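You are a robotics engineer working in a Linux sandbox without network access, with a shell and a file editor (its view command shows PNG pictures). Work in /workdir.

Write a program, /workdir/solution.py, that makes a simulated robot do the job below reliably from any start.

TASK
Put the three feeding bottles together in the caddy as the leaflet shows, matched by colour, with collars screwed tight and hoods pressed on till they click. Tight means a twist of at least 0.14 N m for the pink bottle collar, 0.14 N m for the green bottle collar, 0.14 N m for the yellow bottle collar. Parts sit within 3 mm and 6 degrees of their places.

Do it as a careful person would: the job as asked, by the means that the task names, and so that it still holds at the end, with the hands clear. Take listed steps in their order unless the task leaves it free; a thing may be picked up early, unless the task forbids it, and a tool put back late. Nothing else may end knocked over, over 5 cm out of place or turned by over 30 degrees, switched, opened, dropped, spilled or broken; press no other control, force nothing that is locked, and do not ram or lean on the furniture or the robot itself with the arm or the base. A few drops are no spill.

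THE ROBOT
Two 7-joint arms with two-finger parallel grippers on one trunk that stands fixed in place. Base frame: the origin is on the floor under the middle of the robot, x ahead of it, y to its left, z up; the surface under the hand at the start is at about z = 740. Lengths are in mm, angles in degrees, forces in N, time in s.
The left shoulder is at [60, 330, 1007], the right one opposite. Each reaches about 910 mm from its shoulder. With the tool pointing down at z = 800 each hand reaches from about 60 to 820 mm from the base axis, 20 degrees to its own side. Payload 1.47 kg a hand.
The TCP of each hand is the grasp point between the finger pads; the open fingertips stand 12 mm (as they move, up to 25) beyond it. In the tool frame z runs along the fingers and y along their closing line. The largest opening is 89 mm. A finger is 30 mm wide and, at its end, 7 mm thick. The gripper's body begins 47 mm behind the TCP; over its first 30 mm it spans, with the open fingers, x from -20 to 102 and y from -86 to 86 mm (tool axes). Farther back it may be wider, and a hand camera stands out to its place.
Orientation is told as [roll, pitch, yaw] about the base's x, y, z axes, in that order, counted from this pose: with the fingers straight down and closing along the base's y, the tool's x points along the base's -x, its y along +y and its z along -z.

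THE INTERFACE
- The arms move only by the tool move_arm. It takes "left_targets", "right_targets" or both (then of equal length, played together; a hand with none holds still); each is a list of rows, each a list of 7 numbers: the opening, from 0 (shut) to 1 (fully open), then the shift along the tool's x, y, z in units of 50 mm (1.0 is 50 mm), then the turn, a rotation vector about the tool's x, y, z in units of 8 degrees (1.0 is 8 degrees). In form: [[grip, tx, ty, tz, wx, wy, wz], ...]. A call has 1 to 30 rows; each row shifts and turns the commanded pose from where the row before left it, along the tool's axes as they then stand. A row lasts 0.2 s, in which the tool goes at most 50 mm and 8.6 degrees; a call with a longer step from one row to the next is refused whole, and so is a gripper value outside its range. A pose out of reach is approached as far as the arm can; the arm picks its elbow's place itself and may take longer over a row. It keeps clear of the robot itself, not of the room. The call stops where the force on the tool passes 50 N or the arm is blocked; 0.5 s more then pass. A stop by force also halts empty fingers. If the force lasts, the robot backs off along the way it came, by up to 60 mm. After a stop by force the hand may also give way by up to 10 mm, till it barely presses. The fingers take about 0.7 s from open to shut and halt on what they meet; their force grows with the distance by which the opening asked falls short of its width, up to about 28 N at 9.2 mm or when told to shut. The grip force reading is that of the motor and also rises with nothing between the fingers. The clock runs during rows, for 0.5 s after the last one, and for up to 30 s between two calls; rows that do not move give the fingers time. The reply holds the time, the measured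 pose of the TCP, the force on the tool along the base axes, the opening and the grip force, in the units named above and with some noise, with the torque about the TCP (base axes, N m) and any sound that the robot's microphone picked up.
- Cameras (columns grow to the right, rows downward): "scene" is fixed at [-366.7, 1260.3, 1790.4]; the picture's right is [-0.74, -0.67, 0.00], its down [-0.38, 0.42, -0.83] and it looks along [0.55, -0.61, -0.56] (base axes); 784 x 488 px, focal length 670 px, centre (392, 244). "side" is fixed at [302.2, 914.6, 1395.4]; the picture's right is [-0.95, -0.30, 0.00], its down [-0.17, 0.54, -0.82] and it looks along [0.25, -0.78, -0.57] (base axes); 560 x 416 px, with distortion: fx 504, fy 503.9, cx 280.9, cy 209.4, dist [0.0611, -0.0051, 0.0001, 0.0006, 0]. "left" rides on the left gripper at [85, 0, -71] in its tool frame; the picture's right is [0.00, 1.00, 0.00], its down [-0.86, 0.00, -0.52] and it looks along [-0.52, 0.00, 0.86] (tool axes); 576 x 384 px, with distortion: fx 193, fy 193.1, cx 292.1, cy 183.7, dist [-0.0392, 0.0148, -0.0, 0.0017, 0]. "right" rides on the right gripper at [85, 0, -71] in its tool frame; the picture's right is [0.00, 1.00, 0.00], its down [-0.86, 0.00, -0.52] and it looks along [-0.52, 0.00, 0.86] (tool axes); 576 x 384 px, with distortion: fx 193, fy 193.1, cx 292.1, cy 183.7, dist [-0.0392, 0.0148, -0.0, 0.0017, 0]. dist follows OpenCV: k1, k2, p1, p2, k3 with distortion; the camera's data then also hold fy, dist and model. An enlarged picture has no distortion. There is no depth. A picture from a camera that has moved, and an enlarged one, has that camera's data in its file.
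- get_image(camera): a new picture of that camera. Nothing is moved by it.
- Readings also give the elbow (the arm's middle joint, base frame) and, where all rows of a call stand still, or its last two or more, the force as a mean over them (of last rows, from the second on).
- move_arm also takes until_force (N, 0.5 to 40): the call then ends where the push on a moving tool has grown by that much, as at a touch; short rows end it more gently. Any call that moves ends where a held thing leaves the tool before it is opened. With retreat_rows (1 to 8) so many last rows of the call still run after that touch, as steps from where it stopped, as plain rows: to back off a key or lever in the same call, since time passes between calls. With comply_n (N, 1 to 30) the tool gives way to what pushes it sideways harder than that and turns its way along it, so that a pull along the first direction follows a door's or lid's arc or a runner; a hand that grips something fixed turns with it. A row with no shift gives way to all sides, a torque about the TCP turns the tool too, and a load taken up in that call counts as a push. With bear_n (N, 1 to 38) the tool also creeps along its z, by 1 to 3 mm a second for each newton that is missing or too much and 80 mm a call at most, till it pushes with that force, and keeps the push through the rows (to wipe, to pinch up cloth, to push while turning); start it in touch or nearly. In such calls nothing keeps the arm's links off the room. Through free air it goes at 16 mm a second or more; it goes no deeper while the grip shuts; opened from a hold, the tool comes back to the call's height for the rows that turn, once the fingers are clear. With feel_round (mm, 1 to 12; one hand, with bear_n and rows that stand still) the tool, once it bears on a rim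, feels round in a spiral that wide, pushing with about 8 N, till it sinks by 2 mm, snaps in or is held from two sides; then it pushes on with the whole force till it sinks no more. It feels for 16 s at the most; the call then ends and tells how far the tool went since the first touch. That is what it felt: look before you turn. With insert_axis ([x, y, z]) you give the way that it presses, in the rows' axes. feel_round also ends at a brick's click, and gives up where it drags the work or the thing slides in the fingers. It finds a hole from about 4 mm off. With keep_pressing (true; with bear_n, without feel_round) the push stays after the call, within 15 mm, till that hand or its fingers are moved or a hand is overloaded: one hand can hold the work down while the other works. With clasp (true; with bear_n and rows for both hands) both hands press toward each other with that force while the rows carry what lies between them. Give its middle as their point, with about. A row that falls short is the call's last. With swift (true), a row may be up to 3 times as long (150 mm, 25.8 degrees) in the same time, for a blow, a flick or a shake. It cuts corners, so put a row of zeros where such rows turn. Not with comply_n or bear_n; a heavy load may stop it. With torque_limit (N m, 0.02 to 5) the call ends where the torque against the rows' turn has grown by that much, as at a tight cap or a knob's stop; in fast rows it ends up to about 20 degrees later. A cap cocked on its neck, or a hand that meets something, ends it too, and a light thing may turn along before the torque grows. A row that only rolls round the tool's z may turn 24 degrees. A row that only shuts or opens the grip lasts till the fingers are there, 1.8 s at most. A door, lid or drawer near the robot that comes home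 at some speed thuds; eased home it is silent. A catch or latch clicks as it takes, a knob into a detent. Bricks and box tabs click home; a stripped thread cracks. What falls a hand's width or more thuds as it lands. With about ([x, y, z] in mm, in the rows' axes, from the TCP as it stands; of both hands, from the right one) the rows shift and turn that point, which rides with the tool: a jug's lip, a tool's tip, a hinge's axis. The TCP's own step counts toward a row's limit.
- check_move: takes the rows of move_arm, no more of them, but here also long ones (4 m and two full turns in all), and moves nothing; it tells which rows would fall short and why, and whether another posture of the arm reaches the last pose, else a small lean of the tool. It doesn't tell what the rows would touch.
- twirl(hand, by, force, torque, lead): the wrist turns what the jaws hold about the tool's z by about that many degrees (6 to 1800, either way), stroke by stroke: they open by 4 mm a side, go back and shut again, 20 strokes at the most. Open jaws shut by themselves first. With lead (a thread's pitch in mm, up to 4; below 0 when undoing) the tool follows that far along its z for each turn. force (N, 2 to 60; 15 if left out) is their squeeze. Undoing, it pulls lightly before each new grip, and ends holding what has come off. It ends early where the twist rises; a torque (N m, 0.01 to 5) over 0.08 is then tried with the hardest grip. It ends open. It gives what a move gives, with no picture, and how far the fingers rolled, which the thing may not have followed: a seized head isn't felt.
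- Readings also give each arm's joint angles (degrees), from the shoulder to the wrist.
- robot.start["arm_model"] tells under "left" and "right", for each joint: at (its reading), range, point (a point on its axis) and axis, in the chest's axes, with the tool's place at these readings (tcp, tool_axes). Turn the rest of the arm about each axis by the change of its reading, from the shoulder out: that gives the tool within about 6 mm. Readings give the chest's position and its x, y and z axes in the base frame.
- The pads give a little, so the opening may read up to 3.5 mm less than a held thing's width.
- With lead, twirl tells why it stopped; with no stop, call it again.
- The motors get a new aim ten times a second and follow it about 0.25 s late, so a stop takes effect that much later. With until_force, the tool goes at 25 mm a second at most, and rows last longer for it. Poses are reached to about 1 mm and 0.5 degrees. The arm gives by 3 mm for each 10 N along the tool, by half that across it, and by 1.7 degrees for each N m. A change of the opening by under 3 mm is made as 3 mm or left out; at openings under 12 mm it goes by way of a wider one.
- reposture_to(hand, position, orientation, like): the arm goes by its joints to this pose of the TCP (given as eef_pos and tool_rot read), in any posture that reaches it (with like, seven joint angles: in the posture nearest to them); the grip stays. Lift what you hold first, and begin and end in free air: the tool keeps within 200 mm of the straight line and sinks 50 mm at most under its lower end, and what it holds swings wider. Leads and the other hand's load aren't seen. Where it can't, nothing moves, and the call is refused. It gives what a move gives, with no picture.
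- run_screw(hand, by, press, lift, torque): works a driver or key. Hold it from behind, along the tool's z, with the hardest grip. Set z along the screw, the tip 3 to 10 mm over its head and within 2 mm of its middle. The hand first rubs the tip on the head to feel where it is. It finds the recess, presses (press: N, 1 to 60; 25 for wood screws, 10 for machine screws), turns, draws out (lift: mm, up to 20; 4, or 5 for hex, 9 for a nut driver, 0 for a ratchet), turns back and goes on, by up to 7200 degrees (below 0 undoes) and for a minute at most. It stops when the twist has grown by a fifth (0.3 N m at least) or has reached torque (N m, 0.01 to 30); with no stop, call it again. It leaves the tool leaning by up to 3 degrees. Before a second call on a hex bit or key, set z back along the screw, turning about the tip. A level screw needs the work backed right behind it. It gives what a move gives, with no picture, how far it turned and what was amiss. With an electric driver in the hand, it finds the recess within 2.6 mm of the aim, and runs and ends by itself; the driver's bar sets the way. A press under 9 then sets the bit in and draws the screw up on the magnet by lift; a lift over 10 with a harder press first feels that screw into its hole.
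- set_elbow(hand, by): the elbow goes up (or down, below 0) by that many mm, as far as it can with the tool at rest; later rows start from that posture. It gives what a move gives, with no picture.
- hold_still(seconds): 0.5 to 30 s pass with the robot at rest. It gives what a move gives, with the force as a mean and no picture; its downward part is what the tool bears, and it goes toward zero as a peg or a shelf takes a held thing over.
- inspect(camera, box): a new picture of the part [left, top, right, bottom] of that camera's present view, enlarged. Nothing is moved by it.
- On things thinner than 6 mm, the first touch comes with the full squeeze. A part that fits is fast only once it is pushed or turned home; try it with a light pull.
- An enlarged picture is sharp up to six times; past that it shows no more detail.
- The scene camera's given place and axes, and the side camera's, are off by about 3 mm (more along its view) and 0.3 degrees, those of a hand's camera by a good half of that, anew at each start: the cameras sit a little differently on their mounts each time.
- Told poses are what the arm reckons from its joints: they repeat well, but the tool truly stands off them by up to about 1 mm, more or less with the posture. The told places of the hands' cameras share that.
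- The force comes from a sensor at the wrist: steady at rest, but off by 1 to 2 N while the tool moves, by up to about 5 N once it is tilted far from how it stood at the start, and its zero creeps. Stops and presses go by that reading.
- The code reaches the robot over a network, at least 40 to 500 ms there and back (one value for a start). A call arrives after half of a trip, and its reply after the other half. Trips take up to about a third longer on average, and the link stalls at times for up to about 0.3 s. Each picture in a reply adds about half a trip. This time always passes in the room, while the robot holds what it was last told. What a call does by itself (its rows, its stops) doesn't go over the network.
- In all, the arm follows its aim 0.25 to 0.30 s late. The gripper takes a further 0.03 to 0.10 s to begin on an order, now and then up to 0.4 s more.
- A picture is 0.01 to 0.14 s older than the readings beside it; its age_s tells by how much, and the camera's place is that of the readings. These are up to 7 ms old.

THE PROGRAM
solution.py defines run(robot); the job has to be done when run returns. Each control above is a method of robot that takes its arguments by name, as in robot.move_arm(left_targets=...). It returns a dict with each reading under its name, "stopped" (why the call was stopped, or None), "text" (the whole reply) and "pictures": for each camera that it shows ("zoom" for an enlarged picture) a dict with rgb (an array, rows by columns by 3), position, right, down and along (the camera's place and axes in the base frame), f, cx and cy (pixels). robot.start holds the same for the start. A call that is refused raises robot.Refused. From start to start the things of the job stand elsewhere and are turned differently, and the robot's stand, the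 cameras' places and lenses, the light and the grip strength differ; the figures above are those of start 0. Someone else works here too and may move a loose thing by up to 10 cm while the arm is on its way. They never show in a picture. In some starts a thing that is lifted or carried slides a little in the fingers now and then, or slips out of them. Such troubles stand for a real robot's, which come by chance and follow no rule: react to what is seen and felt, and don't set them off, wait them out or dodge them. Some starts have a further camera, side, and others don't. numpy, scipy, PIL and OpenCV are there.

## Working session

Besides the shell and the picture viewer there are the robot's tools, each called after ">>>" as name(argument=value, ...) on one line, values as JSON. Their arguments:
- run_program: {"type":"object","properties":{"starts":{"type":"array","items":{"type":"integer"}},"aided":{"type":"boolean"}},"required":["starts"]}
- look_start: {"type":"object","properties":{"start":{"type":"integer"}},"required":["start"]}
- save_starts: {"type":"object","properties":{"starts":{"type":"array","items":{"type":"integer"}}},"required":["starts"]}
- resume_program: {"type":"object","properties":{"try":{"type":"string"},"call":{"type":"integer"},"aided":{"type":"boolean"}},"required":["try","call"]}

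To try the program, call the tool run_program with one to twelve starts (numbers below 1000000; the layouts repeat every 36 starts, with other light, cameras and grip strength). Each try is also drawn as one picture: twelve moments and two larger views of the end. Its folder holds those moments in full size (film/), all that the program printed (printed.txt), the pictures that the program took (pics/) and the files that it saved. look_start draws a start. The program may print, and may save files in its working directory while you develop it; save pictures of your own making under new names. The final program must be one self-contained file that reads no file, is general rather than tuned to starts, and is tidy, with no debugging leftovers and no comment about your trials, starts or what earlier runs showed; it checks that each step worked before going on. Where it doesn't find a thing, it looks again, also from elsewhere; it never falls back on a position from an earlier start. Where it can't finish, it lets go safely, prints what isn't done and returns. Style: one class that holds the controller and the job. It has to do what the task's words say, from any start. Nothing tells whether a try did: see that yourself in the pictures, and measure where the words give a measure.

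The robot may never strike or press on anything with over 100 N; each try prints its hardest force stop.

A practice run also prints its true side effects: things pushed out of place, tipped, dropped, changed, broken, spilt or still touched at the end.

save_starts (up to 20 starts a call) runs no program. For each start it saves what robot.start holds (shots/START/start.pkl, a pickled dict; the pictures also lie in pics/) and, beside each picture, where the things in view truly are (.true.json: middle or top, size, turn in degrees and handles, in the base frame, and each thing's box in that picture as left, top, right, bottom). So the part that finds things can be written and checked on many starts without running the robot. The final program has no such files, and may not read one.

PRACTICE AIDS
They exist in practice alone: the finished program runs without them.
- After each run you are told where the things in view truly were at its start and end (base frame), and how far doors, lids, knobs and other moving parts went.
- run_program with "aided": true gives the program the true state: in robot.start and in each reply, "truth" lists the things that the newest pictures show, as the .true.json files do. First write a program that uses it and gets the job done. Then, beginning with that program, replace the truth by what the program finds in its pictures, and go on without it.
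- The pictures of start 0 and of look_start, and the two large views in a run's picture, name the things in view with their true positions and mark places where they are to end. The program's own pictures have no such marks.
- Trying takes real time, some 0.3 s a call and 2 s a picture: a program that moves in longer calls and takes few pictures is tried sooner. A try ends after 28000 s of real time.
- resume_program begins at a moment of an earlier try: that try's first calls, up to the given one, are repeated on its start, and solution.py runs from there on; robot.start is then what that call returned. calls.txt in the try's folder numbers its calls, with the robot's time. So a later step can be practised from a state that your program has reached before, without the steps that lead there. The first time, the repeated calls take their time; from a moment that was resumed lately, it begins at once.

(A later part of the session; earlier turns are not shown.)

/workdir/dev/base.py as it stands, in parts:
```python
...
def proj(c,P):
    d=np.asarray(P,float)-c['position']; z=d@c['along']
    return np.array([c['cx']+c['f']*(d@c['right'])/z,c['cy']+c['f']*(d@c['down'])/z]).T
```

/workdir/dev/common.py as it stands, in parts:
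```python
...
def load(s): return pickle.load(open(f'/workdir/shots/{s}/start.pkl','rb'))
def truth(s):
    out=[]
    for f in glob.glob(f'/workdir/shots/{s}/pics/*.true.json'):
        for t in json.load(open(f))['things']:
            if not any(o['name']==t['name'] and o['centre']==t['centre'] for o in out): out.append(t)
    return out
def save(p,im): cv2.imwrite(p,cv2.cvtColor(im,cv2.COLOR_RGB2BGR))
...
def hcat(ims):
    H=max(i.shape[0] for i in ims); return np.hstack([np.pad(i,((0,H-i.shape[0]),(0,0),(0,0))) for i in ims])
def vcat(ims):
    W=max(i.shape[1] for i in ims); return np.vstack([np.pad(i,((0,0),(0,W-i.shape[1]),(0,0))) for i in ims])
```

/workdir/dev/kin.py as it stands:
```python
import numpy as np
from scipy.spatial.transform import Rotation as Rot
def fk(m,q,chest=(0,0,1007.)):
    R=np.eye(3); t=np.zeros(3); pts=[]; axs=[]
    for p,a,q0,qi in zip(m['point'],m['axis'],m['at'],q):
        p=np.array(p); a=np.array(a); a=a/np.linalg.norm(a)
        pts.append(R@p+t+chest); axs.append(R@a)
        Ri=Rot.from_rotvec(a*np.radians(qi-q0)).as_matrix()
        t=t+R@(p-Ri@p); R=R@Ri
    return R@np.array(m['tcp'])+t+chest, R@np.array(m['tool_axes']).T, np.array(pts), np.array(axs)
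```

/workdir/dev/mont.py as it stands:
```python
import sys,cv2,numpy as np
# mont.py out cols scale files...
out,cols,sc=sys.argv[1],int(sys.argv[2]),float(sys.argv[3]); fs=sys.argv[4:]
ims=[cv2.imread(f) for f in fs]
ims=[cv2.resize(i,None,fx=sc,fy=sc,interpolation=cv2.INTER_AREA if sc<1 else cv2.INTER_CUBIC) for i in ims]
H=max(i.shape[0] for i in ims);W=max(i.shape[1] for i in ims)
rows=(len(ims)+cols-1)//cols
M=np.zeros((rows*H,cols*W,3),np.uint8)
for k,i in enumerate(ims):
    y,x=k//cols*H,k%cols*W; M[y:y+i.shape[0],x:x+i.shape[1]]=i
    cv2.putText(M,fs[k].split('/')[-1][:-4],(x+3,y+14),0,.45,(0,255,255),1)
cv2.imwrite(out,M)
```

>>> resume_program(try="runs/011_start21", call=133, aided=true)

```text
start 21: the program ran to its end; ended at 255 s after 101 calls; force stops 0; side effects: none; picture: runs/012_start21/film.png
truly, at the start (base frame, mm): bottle caddy middle [525.0, 3.0, 755.0], turned -91.0 degrees; pink feeding bottle middle [602.0, 477.0, 800.0], turned -91.0 degrees; vent tube middle [587.0, -169.0, 773.0], turned 98.0 degrees; teat middle [609.0, 86.0, 761.0], turned -93.0 degrees; green feeding bottle middle [689.0, 118.0, 800.0], turned 31.0 degrees; vent tube middle [553.0, -388.0, 773.0], turned -58.0 degrees; teat middle [606.0, -304.0, 761.0], turned -17.0 degrees; yellow feeding bottle middle [822.0, 297.0, 800.0], turned -154.0 degrees; vent tube middle [407.0, -345.0, 773.0], turned 145.0 degrees; teat middle [425.0, -133.0, 761.0], turned -150.0 degrees; pink bottle collar middle [452.0, -209.0, 750.0], turned -93.0 degrees; pink bottle hood middle [645.0, 356.0, 765.0], turned 7.0 degrees; green bottle collar middle [481.0, -314.0, 750.0], turned -84.0 degrees; green bottle hood middle [502.0, 240.0, 765.0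], turned 167.0 degrees; yellow bottle collar middle [372.0, -21.0, 750.0], turned -50.0 degrees; yellow bottle hood middle [459.0, 422.0, 765.0], turned -95.0 degrees
truly, at the end (base frame, mm): bottle caddy middle [526.0, 3.0, 755.0], turned -91.0 degrees; pink feeding bottle middle [602.0, 477.0, 800.0], turned -91.0 degrees; teat middle [609.0, 86.0, 761.0], turned -93.0 degrees; green feeding bottle middle [526.0, 3.0, 806.0], turned -158.0 degrees; vent tube middle [553.0, -388.0, 773.0], turned -58.0 degrees; teat middle [605.0, -304.0, 761.0], turned -22.0 degrees; yellow feeding bottle middle [822.0, 297.0, 800.0], turned -154.0 degrees; vent tube middle [407.0, -345.0, 773.0], turned 145.0 degrees; pink bottle collar middle [452.0, -209.0, 750.0], turned -93.0 degrees; pink bottle hood middle [645.0, 356.0, 765.0], turned 7.0 degrees; green bottle collar middle [526.0, 3.0, 865.0], turned 146.0 degrees; green bottle hood middle [526.0, 3.0, 893.0], turned 136.0 degrees; yellow bottle collar middle [372.0, -21.0, 750.0], turned -50.0 degrees; yellow bottle hood middle [459.0, 422.0, 765.0], turned -95.0 degrees; leaflet middle [859.0, 27.0, 873.0], turned -88.0 degrees
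p 0.1348314606741573 t 222.5 [605.5, -303.1, 794.6] [ 0.1  0.2 -0.2] F [0.2, -0.2, -0.3] M [0.04, 0.02, 0.0] o 11.6 0.1 
grip 0.10112359550561797 t 223.4 [605.5, -303.1, 794.6] [ 0.1  0.2 -0.2] F [0.2, -0.1, -0.1] M [0.03, 0.02, 0.0] o 10.4 4.4 
grip 0.06741573033707865 t 224.4 [605.5, -303.1, 794.6] [ 0.1  0.2 -0.2] F [0.3, -0.4, -0.1] M [0.07, 0.03, 0.0] o 9.2 10.1 
grip 0.0 t 225.2 [605.5, -303.1, 794.6] [ 0.1  0.2 -0.2] F [0.0, -0.4, -0.2] M [0.07, 0.0, 0.0] o 8.0 27.4 
go [ 606 -304  900] t 226.6 [605.3, -303.1, 900.1] [ 0.   0.1 -0.1] F [0.0, 0.0, -0.7] M [0.01, 0.0, -0.01] o 8.0 28.1 
[([606.0, -304.0, 867.0], 0)]
grip 0.6 t 230.0 [605.2, -303.1, 795.9] [ 0.1  0.2 -0.1] F [0.1, -0.1, 0.1] M [0.01, 0.01, 0.0] o 53.2 0.0 
go [ 606 -304  768] t 232.8 [605.8, -303.5, 768.1] [ 0.   0.2 -0.2] F [0.3, -0.5, -0.3] M [0.09, 0.04, 0.0] o 53.2 0.0 
grip 0.38202247191011235 t 233.9 [605.7, -303.4, 768.1] [ 0.1  0.2 -0.2] F [0.4, -0.2, -0.2] M [0.03, 0.05, 0.0] o 34.4 0.0 
grip 0.34831460674157305 t 234.7 [605.7, -303.4, 768.1] [ 0.1  0.2 -0.2] F [0.4, -0.4, -0.2] M [0.06, 0.05, 0.0] o 31.2 0.0 
grip 0.3146067415730337 t 236.0 [605.7, -303.4, 768.1] [ 0.1  0.2 -0.2] F [0.5, -0.1, -0.1] M [0.02, 0.06, 0.0] o 28.4 0.1 
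grip 0.2808988764044944 t 237.4 [605.7, -303.4, 768.3] [ 0.1  0.2 -0.2] F [0.4, -0.2, 0.1] M [0.03, 0.04, 0.0] o 25.6 1.0 
go [ 606 -304  900] t 238.7 [605.5, -303.5, 899.6] [ 0.1  0.2 -0.2] F [0.1, -0.5, 0.3] M [0.08, 0.0, 0.0] o 25.6 1.6 
[([606.0, -304.0, 893.0], 0)]
grip 0.6 t 242.5 [606.2, -303.2, 770.1] [ 0.1  0.2 -0.2] F [0.3, -0.4, -0.4] M [0.06, 0.04, -0.01] o 53.6 0.1 
go [ 606.  -304.   763.4] t 245.3 [605.8, -303.3, 763.9] [ 0.   0.2 -0.2] F [0.0, -0.3, 0.0] M [0.05, -0.01, 0.0] o 53.6 0.0 
grip 0.47191011235955055 t 246.3 [605.9, -303.2, 764.4] [ 0.   0.1 -0.2] F [0.1, -0.7, 1.5] M [0.0, 0.02, -0.02] o 41.6 0.3 
grip 0.43820224719101125 t 247.1 [606.3, -304.0, 764.8] [ 0.1 -0.  -0.3] F [-0.4, -1.6, 2.7] M [-0.01, 0.05, -0.01] o 38.8 0.1 
grip 0.4044943820224719 t 248.6 [606.0, -302.5, 765.1] [ 0.1 -0.  -0.2] F [-0.3, -0.1, 2.2] M [0.02, 0.01, 0.0] o 36.0 0.0 
grip 0.3707865168539326 t 249.6 [606.2, -303.0, 765.5] [ 0.1 -0.  -0.2] F [-0.1, -0.8, 3.4] M [0.04, 0.05, 0.0] o 30.8 4.7 
go [ 606 -304  900] t 251.2 [605.1, -303.8, 900.4] [ 0.1 -0.1 -0.2] F [-0.1, -0.5, -0.3] M [0.06, -0.02, 0.0] o 30.8 4.0 
[([605.0, -304.0, 896.0], 0)]
grip 0.6 t 255.0 [605.8, -302.9, 765.4] [ 0.2  0.3 -0.3] F [0.1, -0.6, -0.1] M [0.09, 0.0, 0.0] o 53.6 0.0
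```

```bash
cd /workdir; D=$(ls -d runs/* | tail -1); cat $D/printed.txt | cut -c1-200 | head -42; python3 /workdir/dev/mont.py /workdir/tmp/m.png 4 0.7 $(ls $D/pics/*zoom.png | tail -11)
```

```text
grip 0.72 t 160.1 [525.9, 3.4, 879.1] [-0.   0.1  0. ] F [0.3, 0.0, -0.5] M [-0.01, 0.05, 0.0] o 63.6 0.1 
go [525.5   3.3 889.5] t 160.9 [525.0, 3.1, 889.2] [-0.   0.1  0. ] F [-0.1, 0.1, -0.3] M [-0.01, -0.01, 0.0] o 63.6 0.0 
grip 0 t 162.6 [525.2, 3.9, 891.8] [0.3 0.3 0.1] F [0.4, 0.4, 2.9] M [0.0, 0.02, 0.01] o 44.0 27.2 
press 15 t 164.0 [526.6, 4.4, 891.6] [0.6 0.3 0.1] F [-1.9, -1.8, 14.2] M [-0.1, 0.11, 0.03] o 44.0 27.8 
turn 15 t 166.0 [525.8, 4.7, 891.5] [  0.6   0.3 -27.4] F [-2.4, -1.2, 15.5] M [-0.21, 0.21, 0.19] o 44.0 28.0 
   TRUE ('caddy', 525, 3, 755, -91, 0) ('bottle', 526, 4, 806, -102, 0) ('collar', 526, 4, 865, -158, 0)
press 25 t 167.2 [526.7, 4.6, 891.4] [  0.5   0.2 -27.8] F [-5.2, -3.7, 24.1] M [-0.33, 0.39, 0.04] o 44.0 27.7 
turn 25 t 169.2 [526.6, 4.6, 891.3] [  0.1   0.2 -55.1] F [-6.4, -4.6, 26.5] M [-0.29, 0.55, 0.29] o 44.0 27.8 
   TRUE ('caddy', 525, 3, 755, -91, 0) ('bottle', 526, 4, 806, -130, 1) ('collar', 527, 4, 865, 174, 1)
press 32 t 170.7 [526.7, 4.4, 891.2] [  0.2   0.3 -55.7] F [-7.7, -5.9, 31.9] M [-0.34, 0.62, 0.08] o 44.0 28.3 
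turn 32 t 172.7 [526.3, 5.1, 891.2] [ -0.1   0.3 -82.8] F [-8.6, -5.9, 32.6] M [-0.32, 0.78, 0.33] o 44.4 27.8 
   TRUE ('caddy', 525, 3, 755, -91, 0) ('bottle', 526, 5, 806, -157, 1) ('collar', 526, 5, 865, 147, 1)
rest t 173.6 [524.7, 3.3, 891.4] [  0.2   0.1 -83.6] F [-0.1, 0.2, 0.7] M [0.06, -0.01, 0.02] o 44.4 27.9 
grip 0.6292134831460674 t 183.9 [501.9, 239.7, 774.0] [ 0.1  0.1 -0.2] F [-0.3, -0.1, 0.2] M [0.0, -0.04, 0.0] o 56.0 0.2 
grip 0.5842696629213483 t 184.9 [501.9, 239.7, 774.0] [ 0.1  0.1 -0.2] F [0.0, 0.1, 0.2] M [-0.02, 0.0, 0.0] o 52.0 0.0 
grip 0.550561797752809 t 186.2 [501.9, 239.7, 774.1] [ 0.1  0.1 -0.2] F [0.0, -0.2, 0.5] M [0.02, 0.0, 0.0] o 49.6 1.9 
grip 0.5168539325842697 t 187.2 [502.0, 239.7, 774.3] [ 0.2  0.1 -0.2] F [0.1, -0.3, 0.8] M [0.01, -0.01, 0.01] o 48.0 6.2 
grip 0.0 t 188.2 [501.8, 239.2, 774.8] [ 0.2  0.1 -0.2] F [-0.1, 0.1, 2.6] M [0.01, 0.02, 0.0] o 45.2 25.5 
go [525.5   3.3 925. ] t 193.4 [525.5, 3.1, 925.0] [  0.    0.1 -29.8] F [0.1, 0.0, 0.5] M [-0.01, 0.01, 0.02] o 48.4 28.5 
go [525.5   3.3 880. ] t 196.8 [525.2, 2.7, 903.0] [ -0.    0.1 -29.8] F [-0.3, 0.2, 0.7] M [-0.01, -0.03, 0.01] o 50.0 28.1 ["stopped in row 13 (left hand): the force on the tool changed by as m
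   TRUE ('bottle', 525, 4, 807, -158, 0) ('collar', 525, 3, 865, 146, 0) ('hood', 525, 3, 894, 136, 0)
grip 0.75 t 198.2 [525.2, 2.7, 903.0] [ -0.    0.1 -29.8] F [-0.1, -0.2, 0.3] M [0.02, -0.02, 0.01] o 67.2 0.0 
   TRUE ('bottle', 525, 4, 806, -158, 0) ('collar', 525, 4, 865, 146, 0) ('hood', 525, 4, 894, 136, 0)
grip 0 t 200.7 [525.9, 3.9, 960.3] [ -0.    0.1 -29.8] F [-0.2, -0.1, -0.1] M [0.01, -0.03, 0.0] o 0.0 20.4 
go [525.5   3.3 925. ] t 203.6 [526.2, 3.6, 943.1] [ -0.    0.1 -29.8] F [-0.1, 0.1, 1.2] M [-0.01, 0.01, 0.01] o 0.0 22.4 ["stopped in row 12 (left hand): the force on the tool changed by as m
push t 204.4 [526.3, 3.7, 942.9] [  0.1   0.  -29.8] F [0.0, 0.1, 4.7] M [0.02, 0.07, 0.01] o 0.0 21.9 
push t 205.2 [526.7, 3.1, 942.7] [  0.2  -0.  -29.8] F [-1.0, 0.3, 8.6] M [0.06, 0.06, 0.0] o 0.0 22.0 
push t 206.0 [527.0, 2.8, 942.6] [  0.3  -0.1 -29.8] F [-1.6, 1.2, 12.4] M [0.06, 0.11, 0.0] o 0.0 21.7 
push t 206.8 [527.1, 2.4, 942.4] [  0.4  -0.1 -29.8] F [-1.8, 1.5, 15.1] M [0.08, 0.2, 0.01] o 0.0 22.2 
push t 207.6 [527.8, 2.2, 942.5] [  0.5  -0.2 -29.8] F [-2.5, 2.0, 18.9] M [0.09, 0.23, 0.01] o 0.0 22.3 
push t 208.3 [528.1, 2.1, 942.4] [  0.5  -0.3 -29.8] F [-3.1, 1.9, 22.8] M [0.18, 0.29, 0.01] o 0.0 22.1 
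push t 209.1 [529.1, 1.2, 942.2] [  0.7  -0.4 -29.8] F [-3.1, 2.5, 26.6] M [0.15, 0.36, 0.01] o 0.0 21.8 
push t 209.9 [528.3, 0.9, 941.5] [  0.6  -0.2 -29.8] F [-4.0, 3.2, 30.3] M [0.29, 0.5, 0.01] o 0.0 22.0 ['heard: snap']
push t 210.7 [528.6, 1.0, 941.4] [  0.5  -0.3 -29.8] F [-5.4, 3.7, 33.7] M [0.37, 0.58, 0.01] o 0.0 22.0 
push t 211.5 [529.4, 0.8, 941.7] [  0.6  -0.3 -29.8] F [-6.4, 4.5, 37.9] M [0.39, 0.65, 0.01] o 0.0 22.0 
push t 212.2 [529.2, 0.5, 941.7] [  0.7  -0.3 -29.7] F [-6.5, 5.2, 41.7] M [0.43, 0.7, 0.01] o 0.0 22.1 
push t 213.0 [529.9, 0.3, 941.7] [  0.8  -0.4 -29.8] F [-7.9, 5.4, 45.7] M [0.5, 0.73, 0.0] o 0.0 21.7 
   TRUE ('bottle', 526, 3, 806, -158, 0) ('collar', 526, 3, 865, 146, 0) ('hood', 526, 3, 893, 136, 0)
go [ 606 -304  794] t 220.0 [605.6, -303.2, 794.7] [ 0.1  0.2 -0.2] F [0.2, -0.3, 0.0] M [0.05, 0.01, 0.0] o 53.6 0.1 
grip 0.1797752808988764 t 221.2 [605.5, -303.1, 794.6] [ 0.1  0.2 -0.2] F [0.2, -0.4, -0.4] M [0.07, 0.02, 0.0] o 15.6 0.0 
grip 0.1348314606741573 t 222.5 [605.5, -303.1, 794.6] [ 0.1  0.2 -0.2] F [0.2, -0.2, -0.3] M [0.04, 0.02, 0.0] o 11.6 0.1 
grip 0.10112359550561797 t 223.4 [605.5, -303.1, 794.6] [ 0.1  0.2 -0.2] F [0.2, -0.1, -0.1] M [0.03, 0.02, 0.0] o 10.4 4.4 
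```

View /workdir/tmp/m.png

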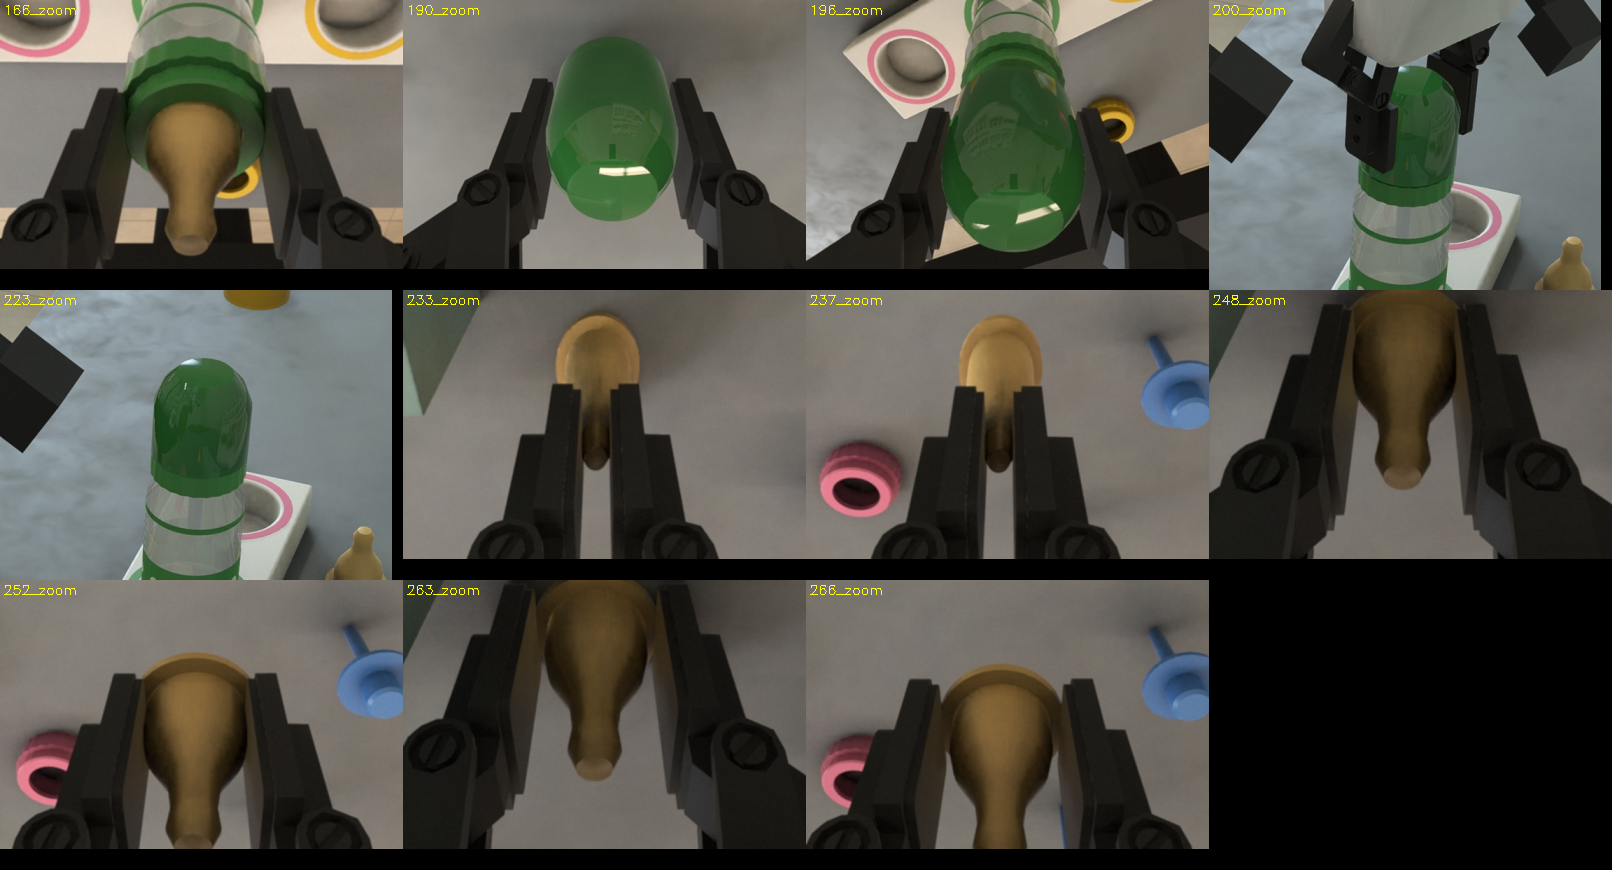

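```bash
cd /workdir
cd dev; python3 - <<'E'
from common import *
# colour statistics of hand-camera pictures, white-balanced on the table
import collections
S=collections.defaultdict(list); tabs=[]
def circ(r,z,c,n=24): a=np.linspace(0,6.283,n,endpoint=False); return np.c_[c[0]+r*np.cos(a),c[1]+r*np.sin(a),np.full(n,740.+z)]
for s in range(36):
    d=load(s); T=truth(s); cad=[t for t in T if 'caddy' in t['name']][0]
    for cam in('left','right'):
        c=d['pictures'][cam]; im=c['rgb'].astype(float)
        g=np.array([[x,y,740] for x in np.arange(-100,101,10)+cad['centre'][0] for y in np.arange(-300,301,10)+c['position'][1]])
        u=proj(c,g).astype(int); ok=(u[:,0]>=0)&(u[:,0]<576)&(u[:,1]>=0)&(u[:,1]<210)
        if ok.sum()<50: continue
        px=im[u[ok,1],u[ok,0]]; tab=np.median(px,0); tabs.append(tab)
        for t in T:
            k=t['name']; ce=t['centre']
            if t['tilt']: continue
            P=circ(8,48,ce) if 'hood' in k else circ(19,20,ce) if 'collar' in k else circ(5,15,ce) if k=='teat' else circ(8,53,ce) if 'vent' in k else None
            if P is None: continue
            u=proj(c,P).astype(int)
            if u.min()<0 or u[:,0].max()>575 or u[:,1].max()>205: continue
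            S[k].append(np.median(im[u[:,1],u[:,0]],0)/tab)
tabs=np.array(tabs); print('table',np.percentile(tabs,[0,10,50,90,100],axis=0).round(0).tolist(),np.percentile(tabs/tabs[:,1:2],[0,50,100],axis=0).round(2).tolist())
for k,v in sorted(S.items()):
    v=np.array(v); hsv=cv2.cvtColor((v/3).astype(np.float32)[None],cv2.COLOR_RGB2HSV)[0]; hsv[:,2]*=3
    print(k,len(v),np.percentile(hsv,[3,50,97],axis=0).T.round(2).tolist())
ims=[load(s)['pictures']['left' if s%2 else 'right']['rgb'][:330] for s in (1,9,16,18,19,20,26,29,33)]
save('../tmp/m.png',vcat([hcat(ims[i*3:i*3+3]) for i in range(3)]))
for s in range(36):
    c=load(s)['pictures']['left']; r=load(s)['pictures']['right']
    if s<8: print(c['f'],c['cx'],c['cy'],c['dist'],c['rgb'].shape,r['f'],np.round(c['position']-load(s)['left_eef_pos'],1),c['along'])
E
```

```text
table [[83.0, 79.0, 71.0], [102.0, 98.0, 89.0], [115.0, 112.0, 101.0], [133.0, 127.0, 116.0], [164.0, 159.0, 138.0]] [[0.94, 1.0, 0.86], [1.05, 1.0, 0.91], [1.16, 1.0, 1.01]]
green bottle collar 59 [[117.75, 120.76, 124.61], [0.27, 0.39, 0.43], [0.98, 1.17, 1.32]]
green bottle hood 35 [[110.44, 117.72, 120.99], [0.36, 0.45, 0.5], [0.86, 0.93, 1.02]]
pink bottle collar 55 [[338.11, 341.18, 346.99], [0.29, 0.41, 0.44], [1.26, 1.71, 1.98]]
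pink bottle hood 26 [[343.07, 344.97, 347.8], [0.45, 0.5, 0.54], [1.34, 1.47, 1.54]]
teat 117 [[34.54, 38.15, 41.01], [0.41, 0.48, 0.54], [1.26, 1.5, 1.87]]
vent tube 90 [[214.94, 216.19, 217.74], [0.52, 0.59, 0.64], [1.03, 1.36, 1.6]]
yellow bottle collar 67 [[43.85, 45.08, 47.07], [0.61, 0.68, 0.74], [1.51, 1.78, 2.01]]
yellow bottle hood 45 [[40.49, 42.64, 43.96], [0.73, 0.81, 0.88], [1.41, 1.51, 1.59]]
193.0 292.1 183.7 [-0.0392  0.0148 -0.      0.0017  0.    ] (384, 576, 3) 193.0 [-84.4   0.2  70.5] [ 5.178e-01 -7.000e-04 -8.555e-01]
193.0 292.1 183.7 [-0.0392  0.0148 -0.      0.0017  0.    ] (384, 576, 3) 193.0 [-84.3  -0.1  70.7] [ 5.165e-01  3.000e-04 -8.562e-01]
193.0 292.1 183.7 [-0.0392  0.0148 -0.      0.0017  0.    ] (384, 576, 3) 193.0 [-84.5   0.3  70.3] [ 5.169e-01  7.000e-04 -8.560e-01]
193.0 292.1 183.7 [-0.0392  0.0148 -0.      0.0017  0.    ] (384, 576, 3) 193.0 [-84.2   0.1  70.6] [ 5.177e-01  4.000e-04 -8.556e-01]
193.0 292.1 183.7 [-0.0392  0.0148 -0.      0.0017  0.    ] (384, 576, 3) 193.0 [-84.2   0.   70.6] [ 5.183e-01 -3.000e-04 -8.552e-01]
193.0 292.1 183.7 [-0.0392  0.0148 -0.      0.0017  0.    ] (384, 576, 3) 193.0 [-84.8   0.2  70.5] [ 5.181e-01 -4.000e-04 -8.554e-01]
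193.0 292.1 183.7 [-0.0392  0.0148 -0.      0.0017  0.    ] (384, 576, 3) 193.0 [-84.4   0.2  70.5] [ 5.177e-01 -8.000e-04 -8.556e-01]
193.0 292.1 183.7 [-0.0392  0.0148 -0.      0.0017  0.    ] (384, 576, 3) 193.0 [-84.2   0.2  70.2] [ 5.152e-01 -5.000e-04 -8.571e-01]
```

View /workdir/tmp/m.png

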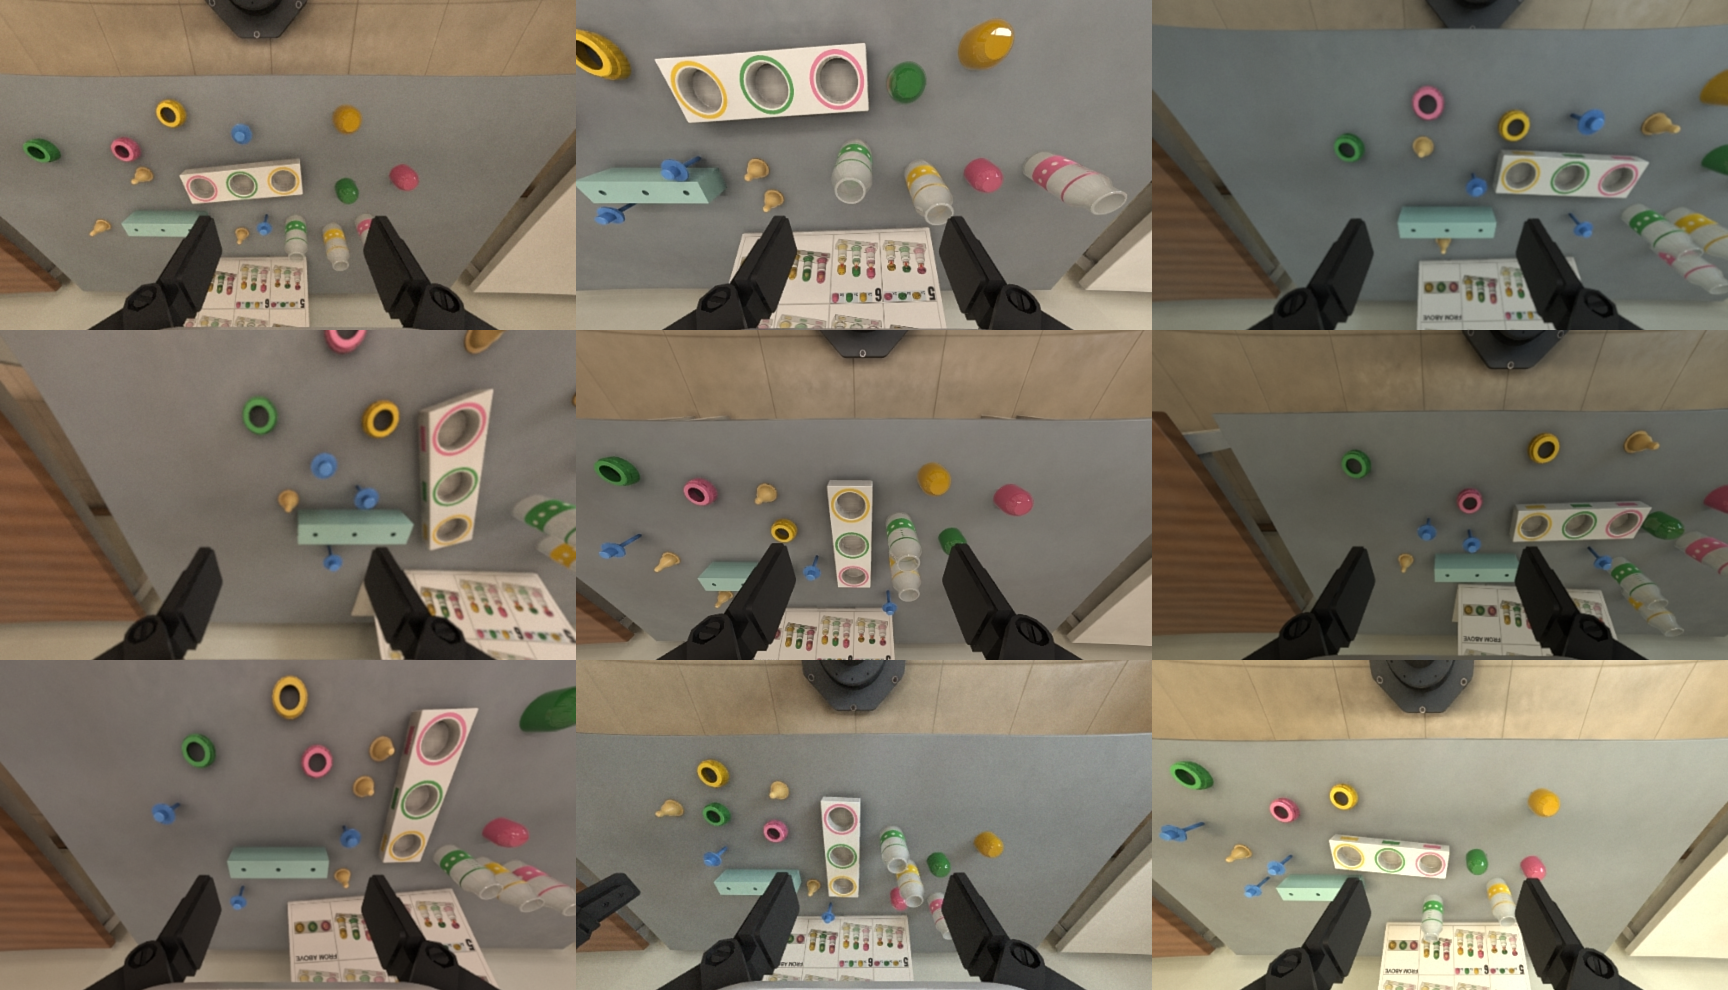

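```bash
cd /workdir; ls; ls runs dev tmp | head -120; cat dev/common.py; cat dev/base.py; cat dev/kin.py
```

```text
dev
pics
runs
shots
solution.py
start0
tmp
dev:
base.py
common.py
kin.py
mont.py

runs:
003_start0
004_start0
005_start21
006_start21
007_start21
008_start21
009_start21
010_start21
011_start21
012_start21

tmp:
l0.png
l1.png
l2.png
l3.png
l4.png
l5.png
m.png
scenes0.png
scenes1.png
scenes2.png
import pickle, json, glob, numpy as np, cv2
def load(s): return pickle.load(open(f'/workdir/shots/{s}/start.pkl','rb'))
def truth(s):
    out=[]
    for f in glob.glob(f'/workdir/shots/{s}/pics/*.true.json'):
        for t in json.load(open(f))['things']:
            if not any(o['name']==t['name'] and o['centre']==t['centre'] for o in out): out.append(t)
    return out
def save(p,im): cv2.imwrite(p,cv2.cvtColor(im,cv2.COLOR_RGB2BGR))
def pic(path):
    c=json.load(open(path.replace('.png','.json')))
    c={k:(np.array(v) if isinstance(v,list) else v) for k,v in c.items()}
    c['rgb']=cv2.cvtColor(cv2.imread(path),cv2.COLOR_BGR2RGB); return c
def proj(c,P):
    d=np.asarray(P,float)-c['position']; z=d@c['along']
    x=(d@c['right'])/z; y=(d@c['down'])/z
    if 'dist' in c:
        k1,k2,p1,p2,k3=c['dist']; r2=x*x+y*y; g=1+k1*r2+k2*r2*r2+k3*r2**3
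        x,y=x*g+2*p1*x*y+p2*(r2+2*x*x),y*g+p1*(r2+2*y*y)+2*p2*x*y
    return np.stack([c['cx']+c['f']*x,c['cy']+c.get('fy',c['f'])*y],-1)
def rectify(c,O,U,V,ur,vr,s=6,grid=10):
    u=np.arange(ur[0],ur[1],1/s); v=np.arange(vr[1],vr[0],-1/s)
    P=np.asarray(O,float)+u[None,:,None]*np.asarray(U)+v[:,None,None]*np.asarray(V)
    m=(proj(c,P)-.5).astype(np.float32)
    im=cv2.remap(c['rgb'],m[...,0],m[...,1],cv2.INTER_CUBIC); o=im.copy()
    for a in range(int(np.ceil(ur[0]/grid))*grid,ur[1],grid):
        x=int(round((a-ur[0])*s)); cv2.line(o,(x,0),(x,9999),(255,255,255),1); cv2.putText(im,str(a),(x+1,10),0,.35,(255,255,0))
    for a in range(int(np.ceil(vr[0]/grid))*grid,vr[1],grid):
        y=int(round((vr[1]-a)*s)); cv2.line(o,(0,y),(9999,y),(255,255,255),1); cv2.putText(im,str(a),(0,y-1),0,.35,(255,255,0))
    return cv2.addWeighted(im,.75,o,.25,0)
def side(c,xy,ur,vr,s=6):
    d=np.array([xy[0],xy[1],0])-c['position']; d[2]=0; d/=np.linalg.norm(d)
    return rectify(c,[xy[0],xy[1],740],[d[1],-d[0],0],[0,0,1],ur,vr,s)
def hcat(ims):
    H=max(i.shape[0] for i in ims); return np.hstack([np.pad(i,((0,H-i.shape[0]),(0,0),(0,0))) for i in ims])
def vcat(ims):
    W=max(i.shape[1] for i in ims); return np.vstack([np.pad(i,((0,0),(0,W-i.shape[1]),(0,0))) for i in ims])
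import numpy as np, cv2, time
np.set_printoptions(suppress=True)
from scipy.spatial.transform import Rotation as Rot
R0=np.diag([-1.,1,-1]); D=np.diag([1.,-1,-1])
SH={'left':np.array([60,330,1007.]),'right':np.array([60,-330,1007.])}
def rot(r,p,y): return Rot.from_euler('xyz',[r,p,y],degrees=True).as_matrix()@R0
def mat(o): return (Rot.from_rotvec([o[1],-o[0],0],degrees=True)*Rot.from_euler('z',o[2],degrees=True)).as_matrix()@D
def ori(h,t=0): return np.array([t*np.cos(np.radians(h)),t*np.sin(np.radians(h)),h])
def unmat(R,near):
    z=R[:,2]; a=np.degrees(np.arctan2(np.hypot(z[0],z[1]),-z[2])); l=z[:2]/max(np.hypot(z[0],z[1]),1e-9)*a
    x=Rot.from_rotvec([l[1],-l[0],0],degrees=True).inv().apply(R[:,0]); h=np.degrees(np.arctan2(x[1],x[0]))
    return np.array([l[0],l[1],near+(h-near+180)%360-180])
class B:
    def __init__(s,robot):
        s.r=robot; s.last=robot.hold_still(seconds=.5); s.grip={'left':1.,'right':1.}
        s.cmd={h:s.pose(h) for h in s.grip}
        for h in s.grip:
            if s.last[h+'_opening']<80: s.grip[h]=0. if s.last[h+'_grasp_force']>5 else s.last[h+'_opening']/89
    def pose(s,h):
        p=np.array(s.last[h+'_eef_pos'],float); d=p-SH[h]
        near=np.degrees(np.arctan2(d[1],d[0]))+(1 if h=='left' else -1)*s.last[h+'_joint angles'][6]
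        return p, unmat(rot(*s.last[h+'_tool_rot']),near)
    def rows(s,h,p,o,step=45.,turn=8.,grip=None):
        p0,o0=s.cmd[h]; p=np.array(p,float)
        n=max(1,int(np.ceil(max(np.linalg.norm(p-p0)/step,np.linalg.norm(o-o0)/turn))))
        g=s.grip[h] if grip is None else grip
        s.grip[h]=g
        out=[]
        for i in range(n):
            Ri=mat(o0+(o-o0)*i/n); Rj=mat(o0+(o-o0)*(i+1)/n)
            out.append([g,*(Ri.T@(p-p0)/n/50),*(Rot.from_matrix(Ri.T@Rj).as_rotvec(degrees=True)/8)])
        return [[float(x) for x in r] for r in out]
    def go(s,h,p,o=None,step=45.,turn=7.5,grip=None,quiet=False,**k):
        if o is None: o=s.cmd[h][1]
        rows=s.rows(h,p,o,step,turn,grip)
        for i in range(0,len(rows),30):
            s.last=s.r.move_arm(**{h+'_targets':rows[i:i+30]},**k)
            if s.last['stopped']: break
        s.cmd[h]=(np.array(p,float),o)
        short=np.linalg.norm(s.pose(h)[0]-p)>5
        if s.last['stopped'] or k or short: s.cmd[h]=(s.pose(h)[0],o)
        if not quiet or s.last['stopped'] or short: s.show(h,'go',np.round(p,1))
        if short and not k: raise RuntimeError('short')
        return s.last
    def still(s,h,g=None,n=1,**k):
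        if g is not None: s.grip[h]=g
        s.last=s.r.move_arm(**{h+'_targets':[[s.grip[h],0,0,0,0,0,0]]*n},**k); s.show(h,'grip',g); return s.last
    def show(s,h,*a):
        L=s.last
        extra=[l for l in L['text'].split('\n') if not l.startswith(('time','left','right','chest'))]
        print(*a,'t',L['time'],L[h+'_eef_pos'],np.round(s.pose(h)[1],1),'F',L[h+'_force'],'M',L[h+'_moment'],'o',L[h+'_opening'],L[h+'_grasp_force'],str(extra)[:70] if extra else "")
    def true(s,*names):
        T=s.r.get_image(camera='side')['truth']
        print('   TRUE',*[(t['name'].split()[-1],*[int(x) for x in t['centre']],int(t['yaw']),t['tilt']) for t in T if any(n in t['name'] for n in names) and (t['centre'][2]>801 or 'caddy' in t['name'])])
    def zoom(s,cam,P,w):
        c=s.r.get_image(camera=cam)['pictures'][cam]
        u=proj(c,P); h=w*2/3; H,W=c['rgb'].shape[:2]
        u=np.clip(u,[w,h],[W-w,H-h])
        return s.r.inspect(camera=cam,box=[int(u[0]-w),int(u[1]-h),int(u[0]+w),int(u[1]+h)])
def proj(c,P):
    d=np.asarray(P,float)-c['position']; z=d@c['along']
    return np.array([c['cx']+c['f']*(d@c['right'])/z,c['cy']+c['f']*(d@c['down'])/z]).T
import numpy as np
from scipy.spatial.transform import Rotation as Rot
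def fk(m,q,chest=(0,0,1007.)):
    R=np.eye(3); t=np.zeros(3); pts=[]; axs=[]
    for p,a,q0,qi in zip(m['point'],m['axis'],m['at'],q):
        p=np.array(p); a=np.array(a); a=a/np.linalg.norm(a)
        pts.append(R@p+t+chest); axs.append(R@a)
        Ri=Rot.from_rotvec(a*np.radians(qi-q0)).as_matrix()
        t=t+R@(p-Ri@p); R=R@Ri
    return R@np.array(m['tcp'])+t+chest, R@np.array(m['tool_axes']).T, np.array(pts), np.array(axs)
```

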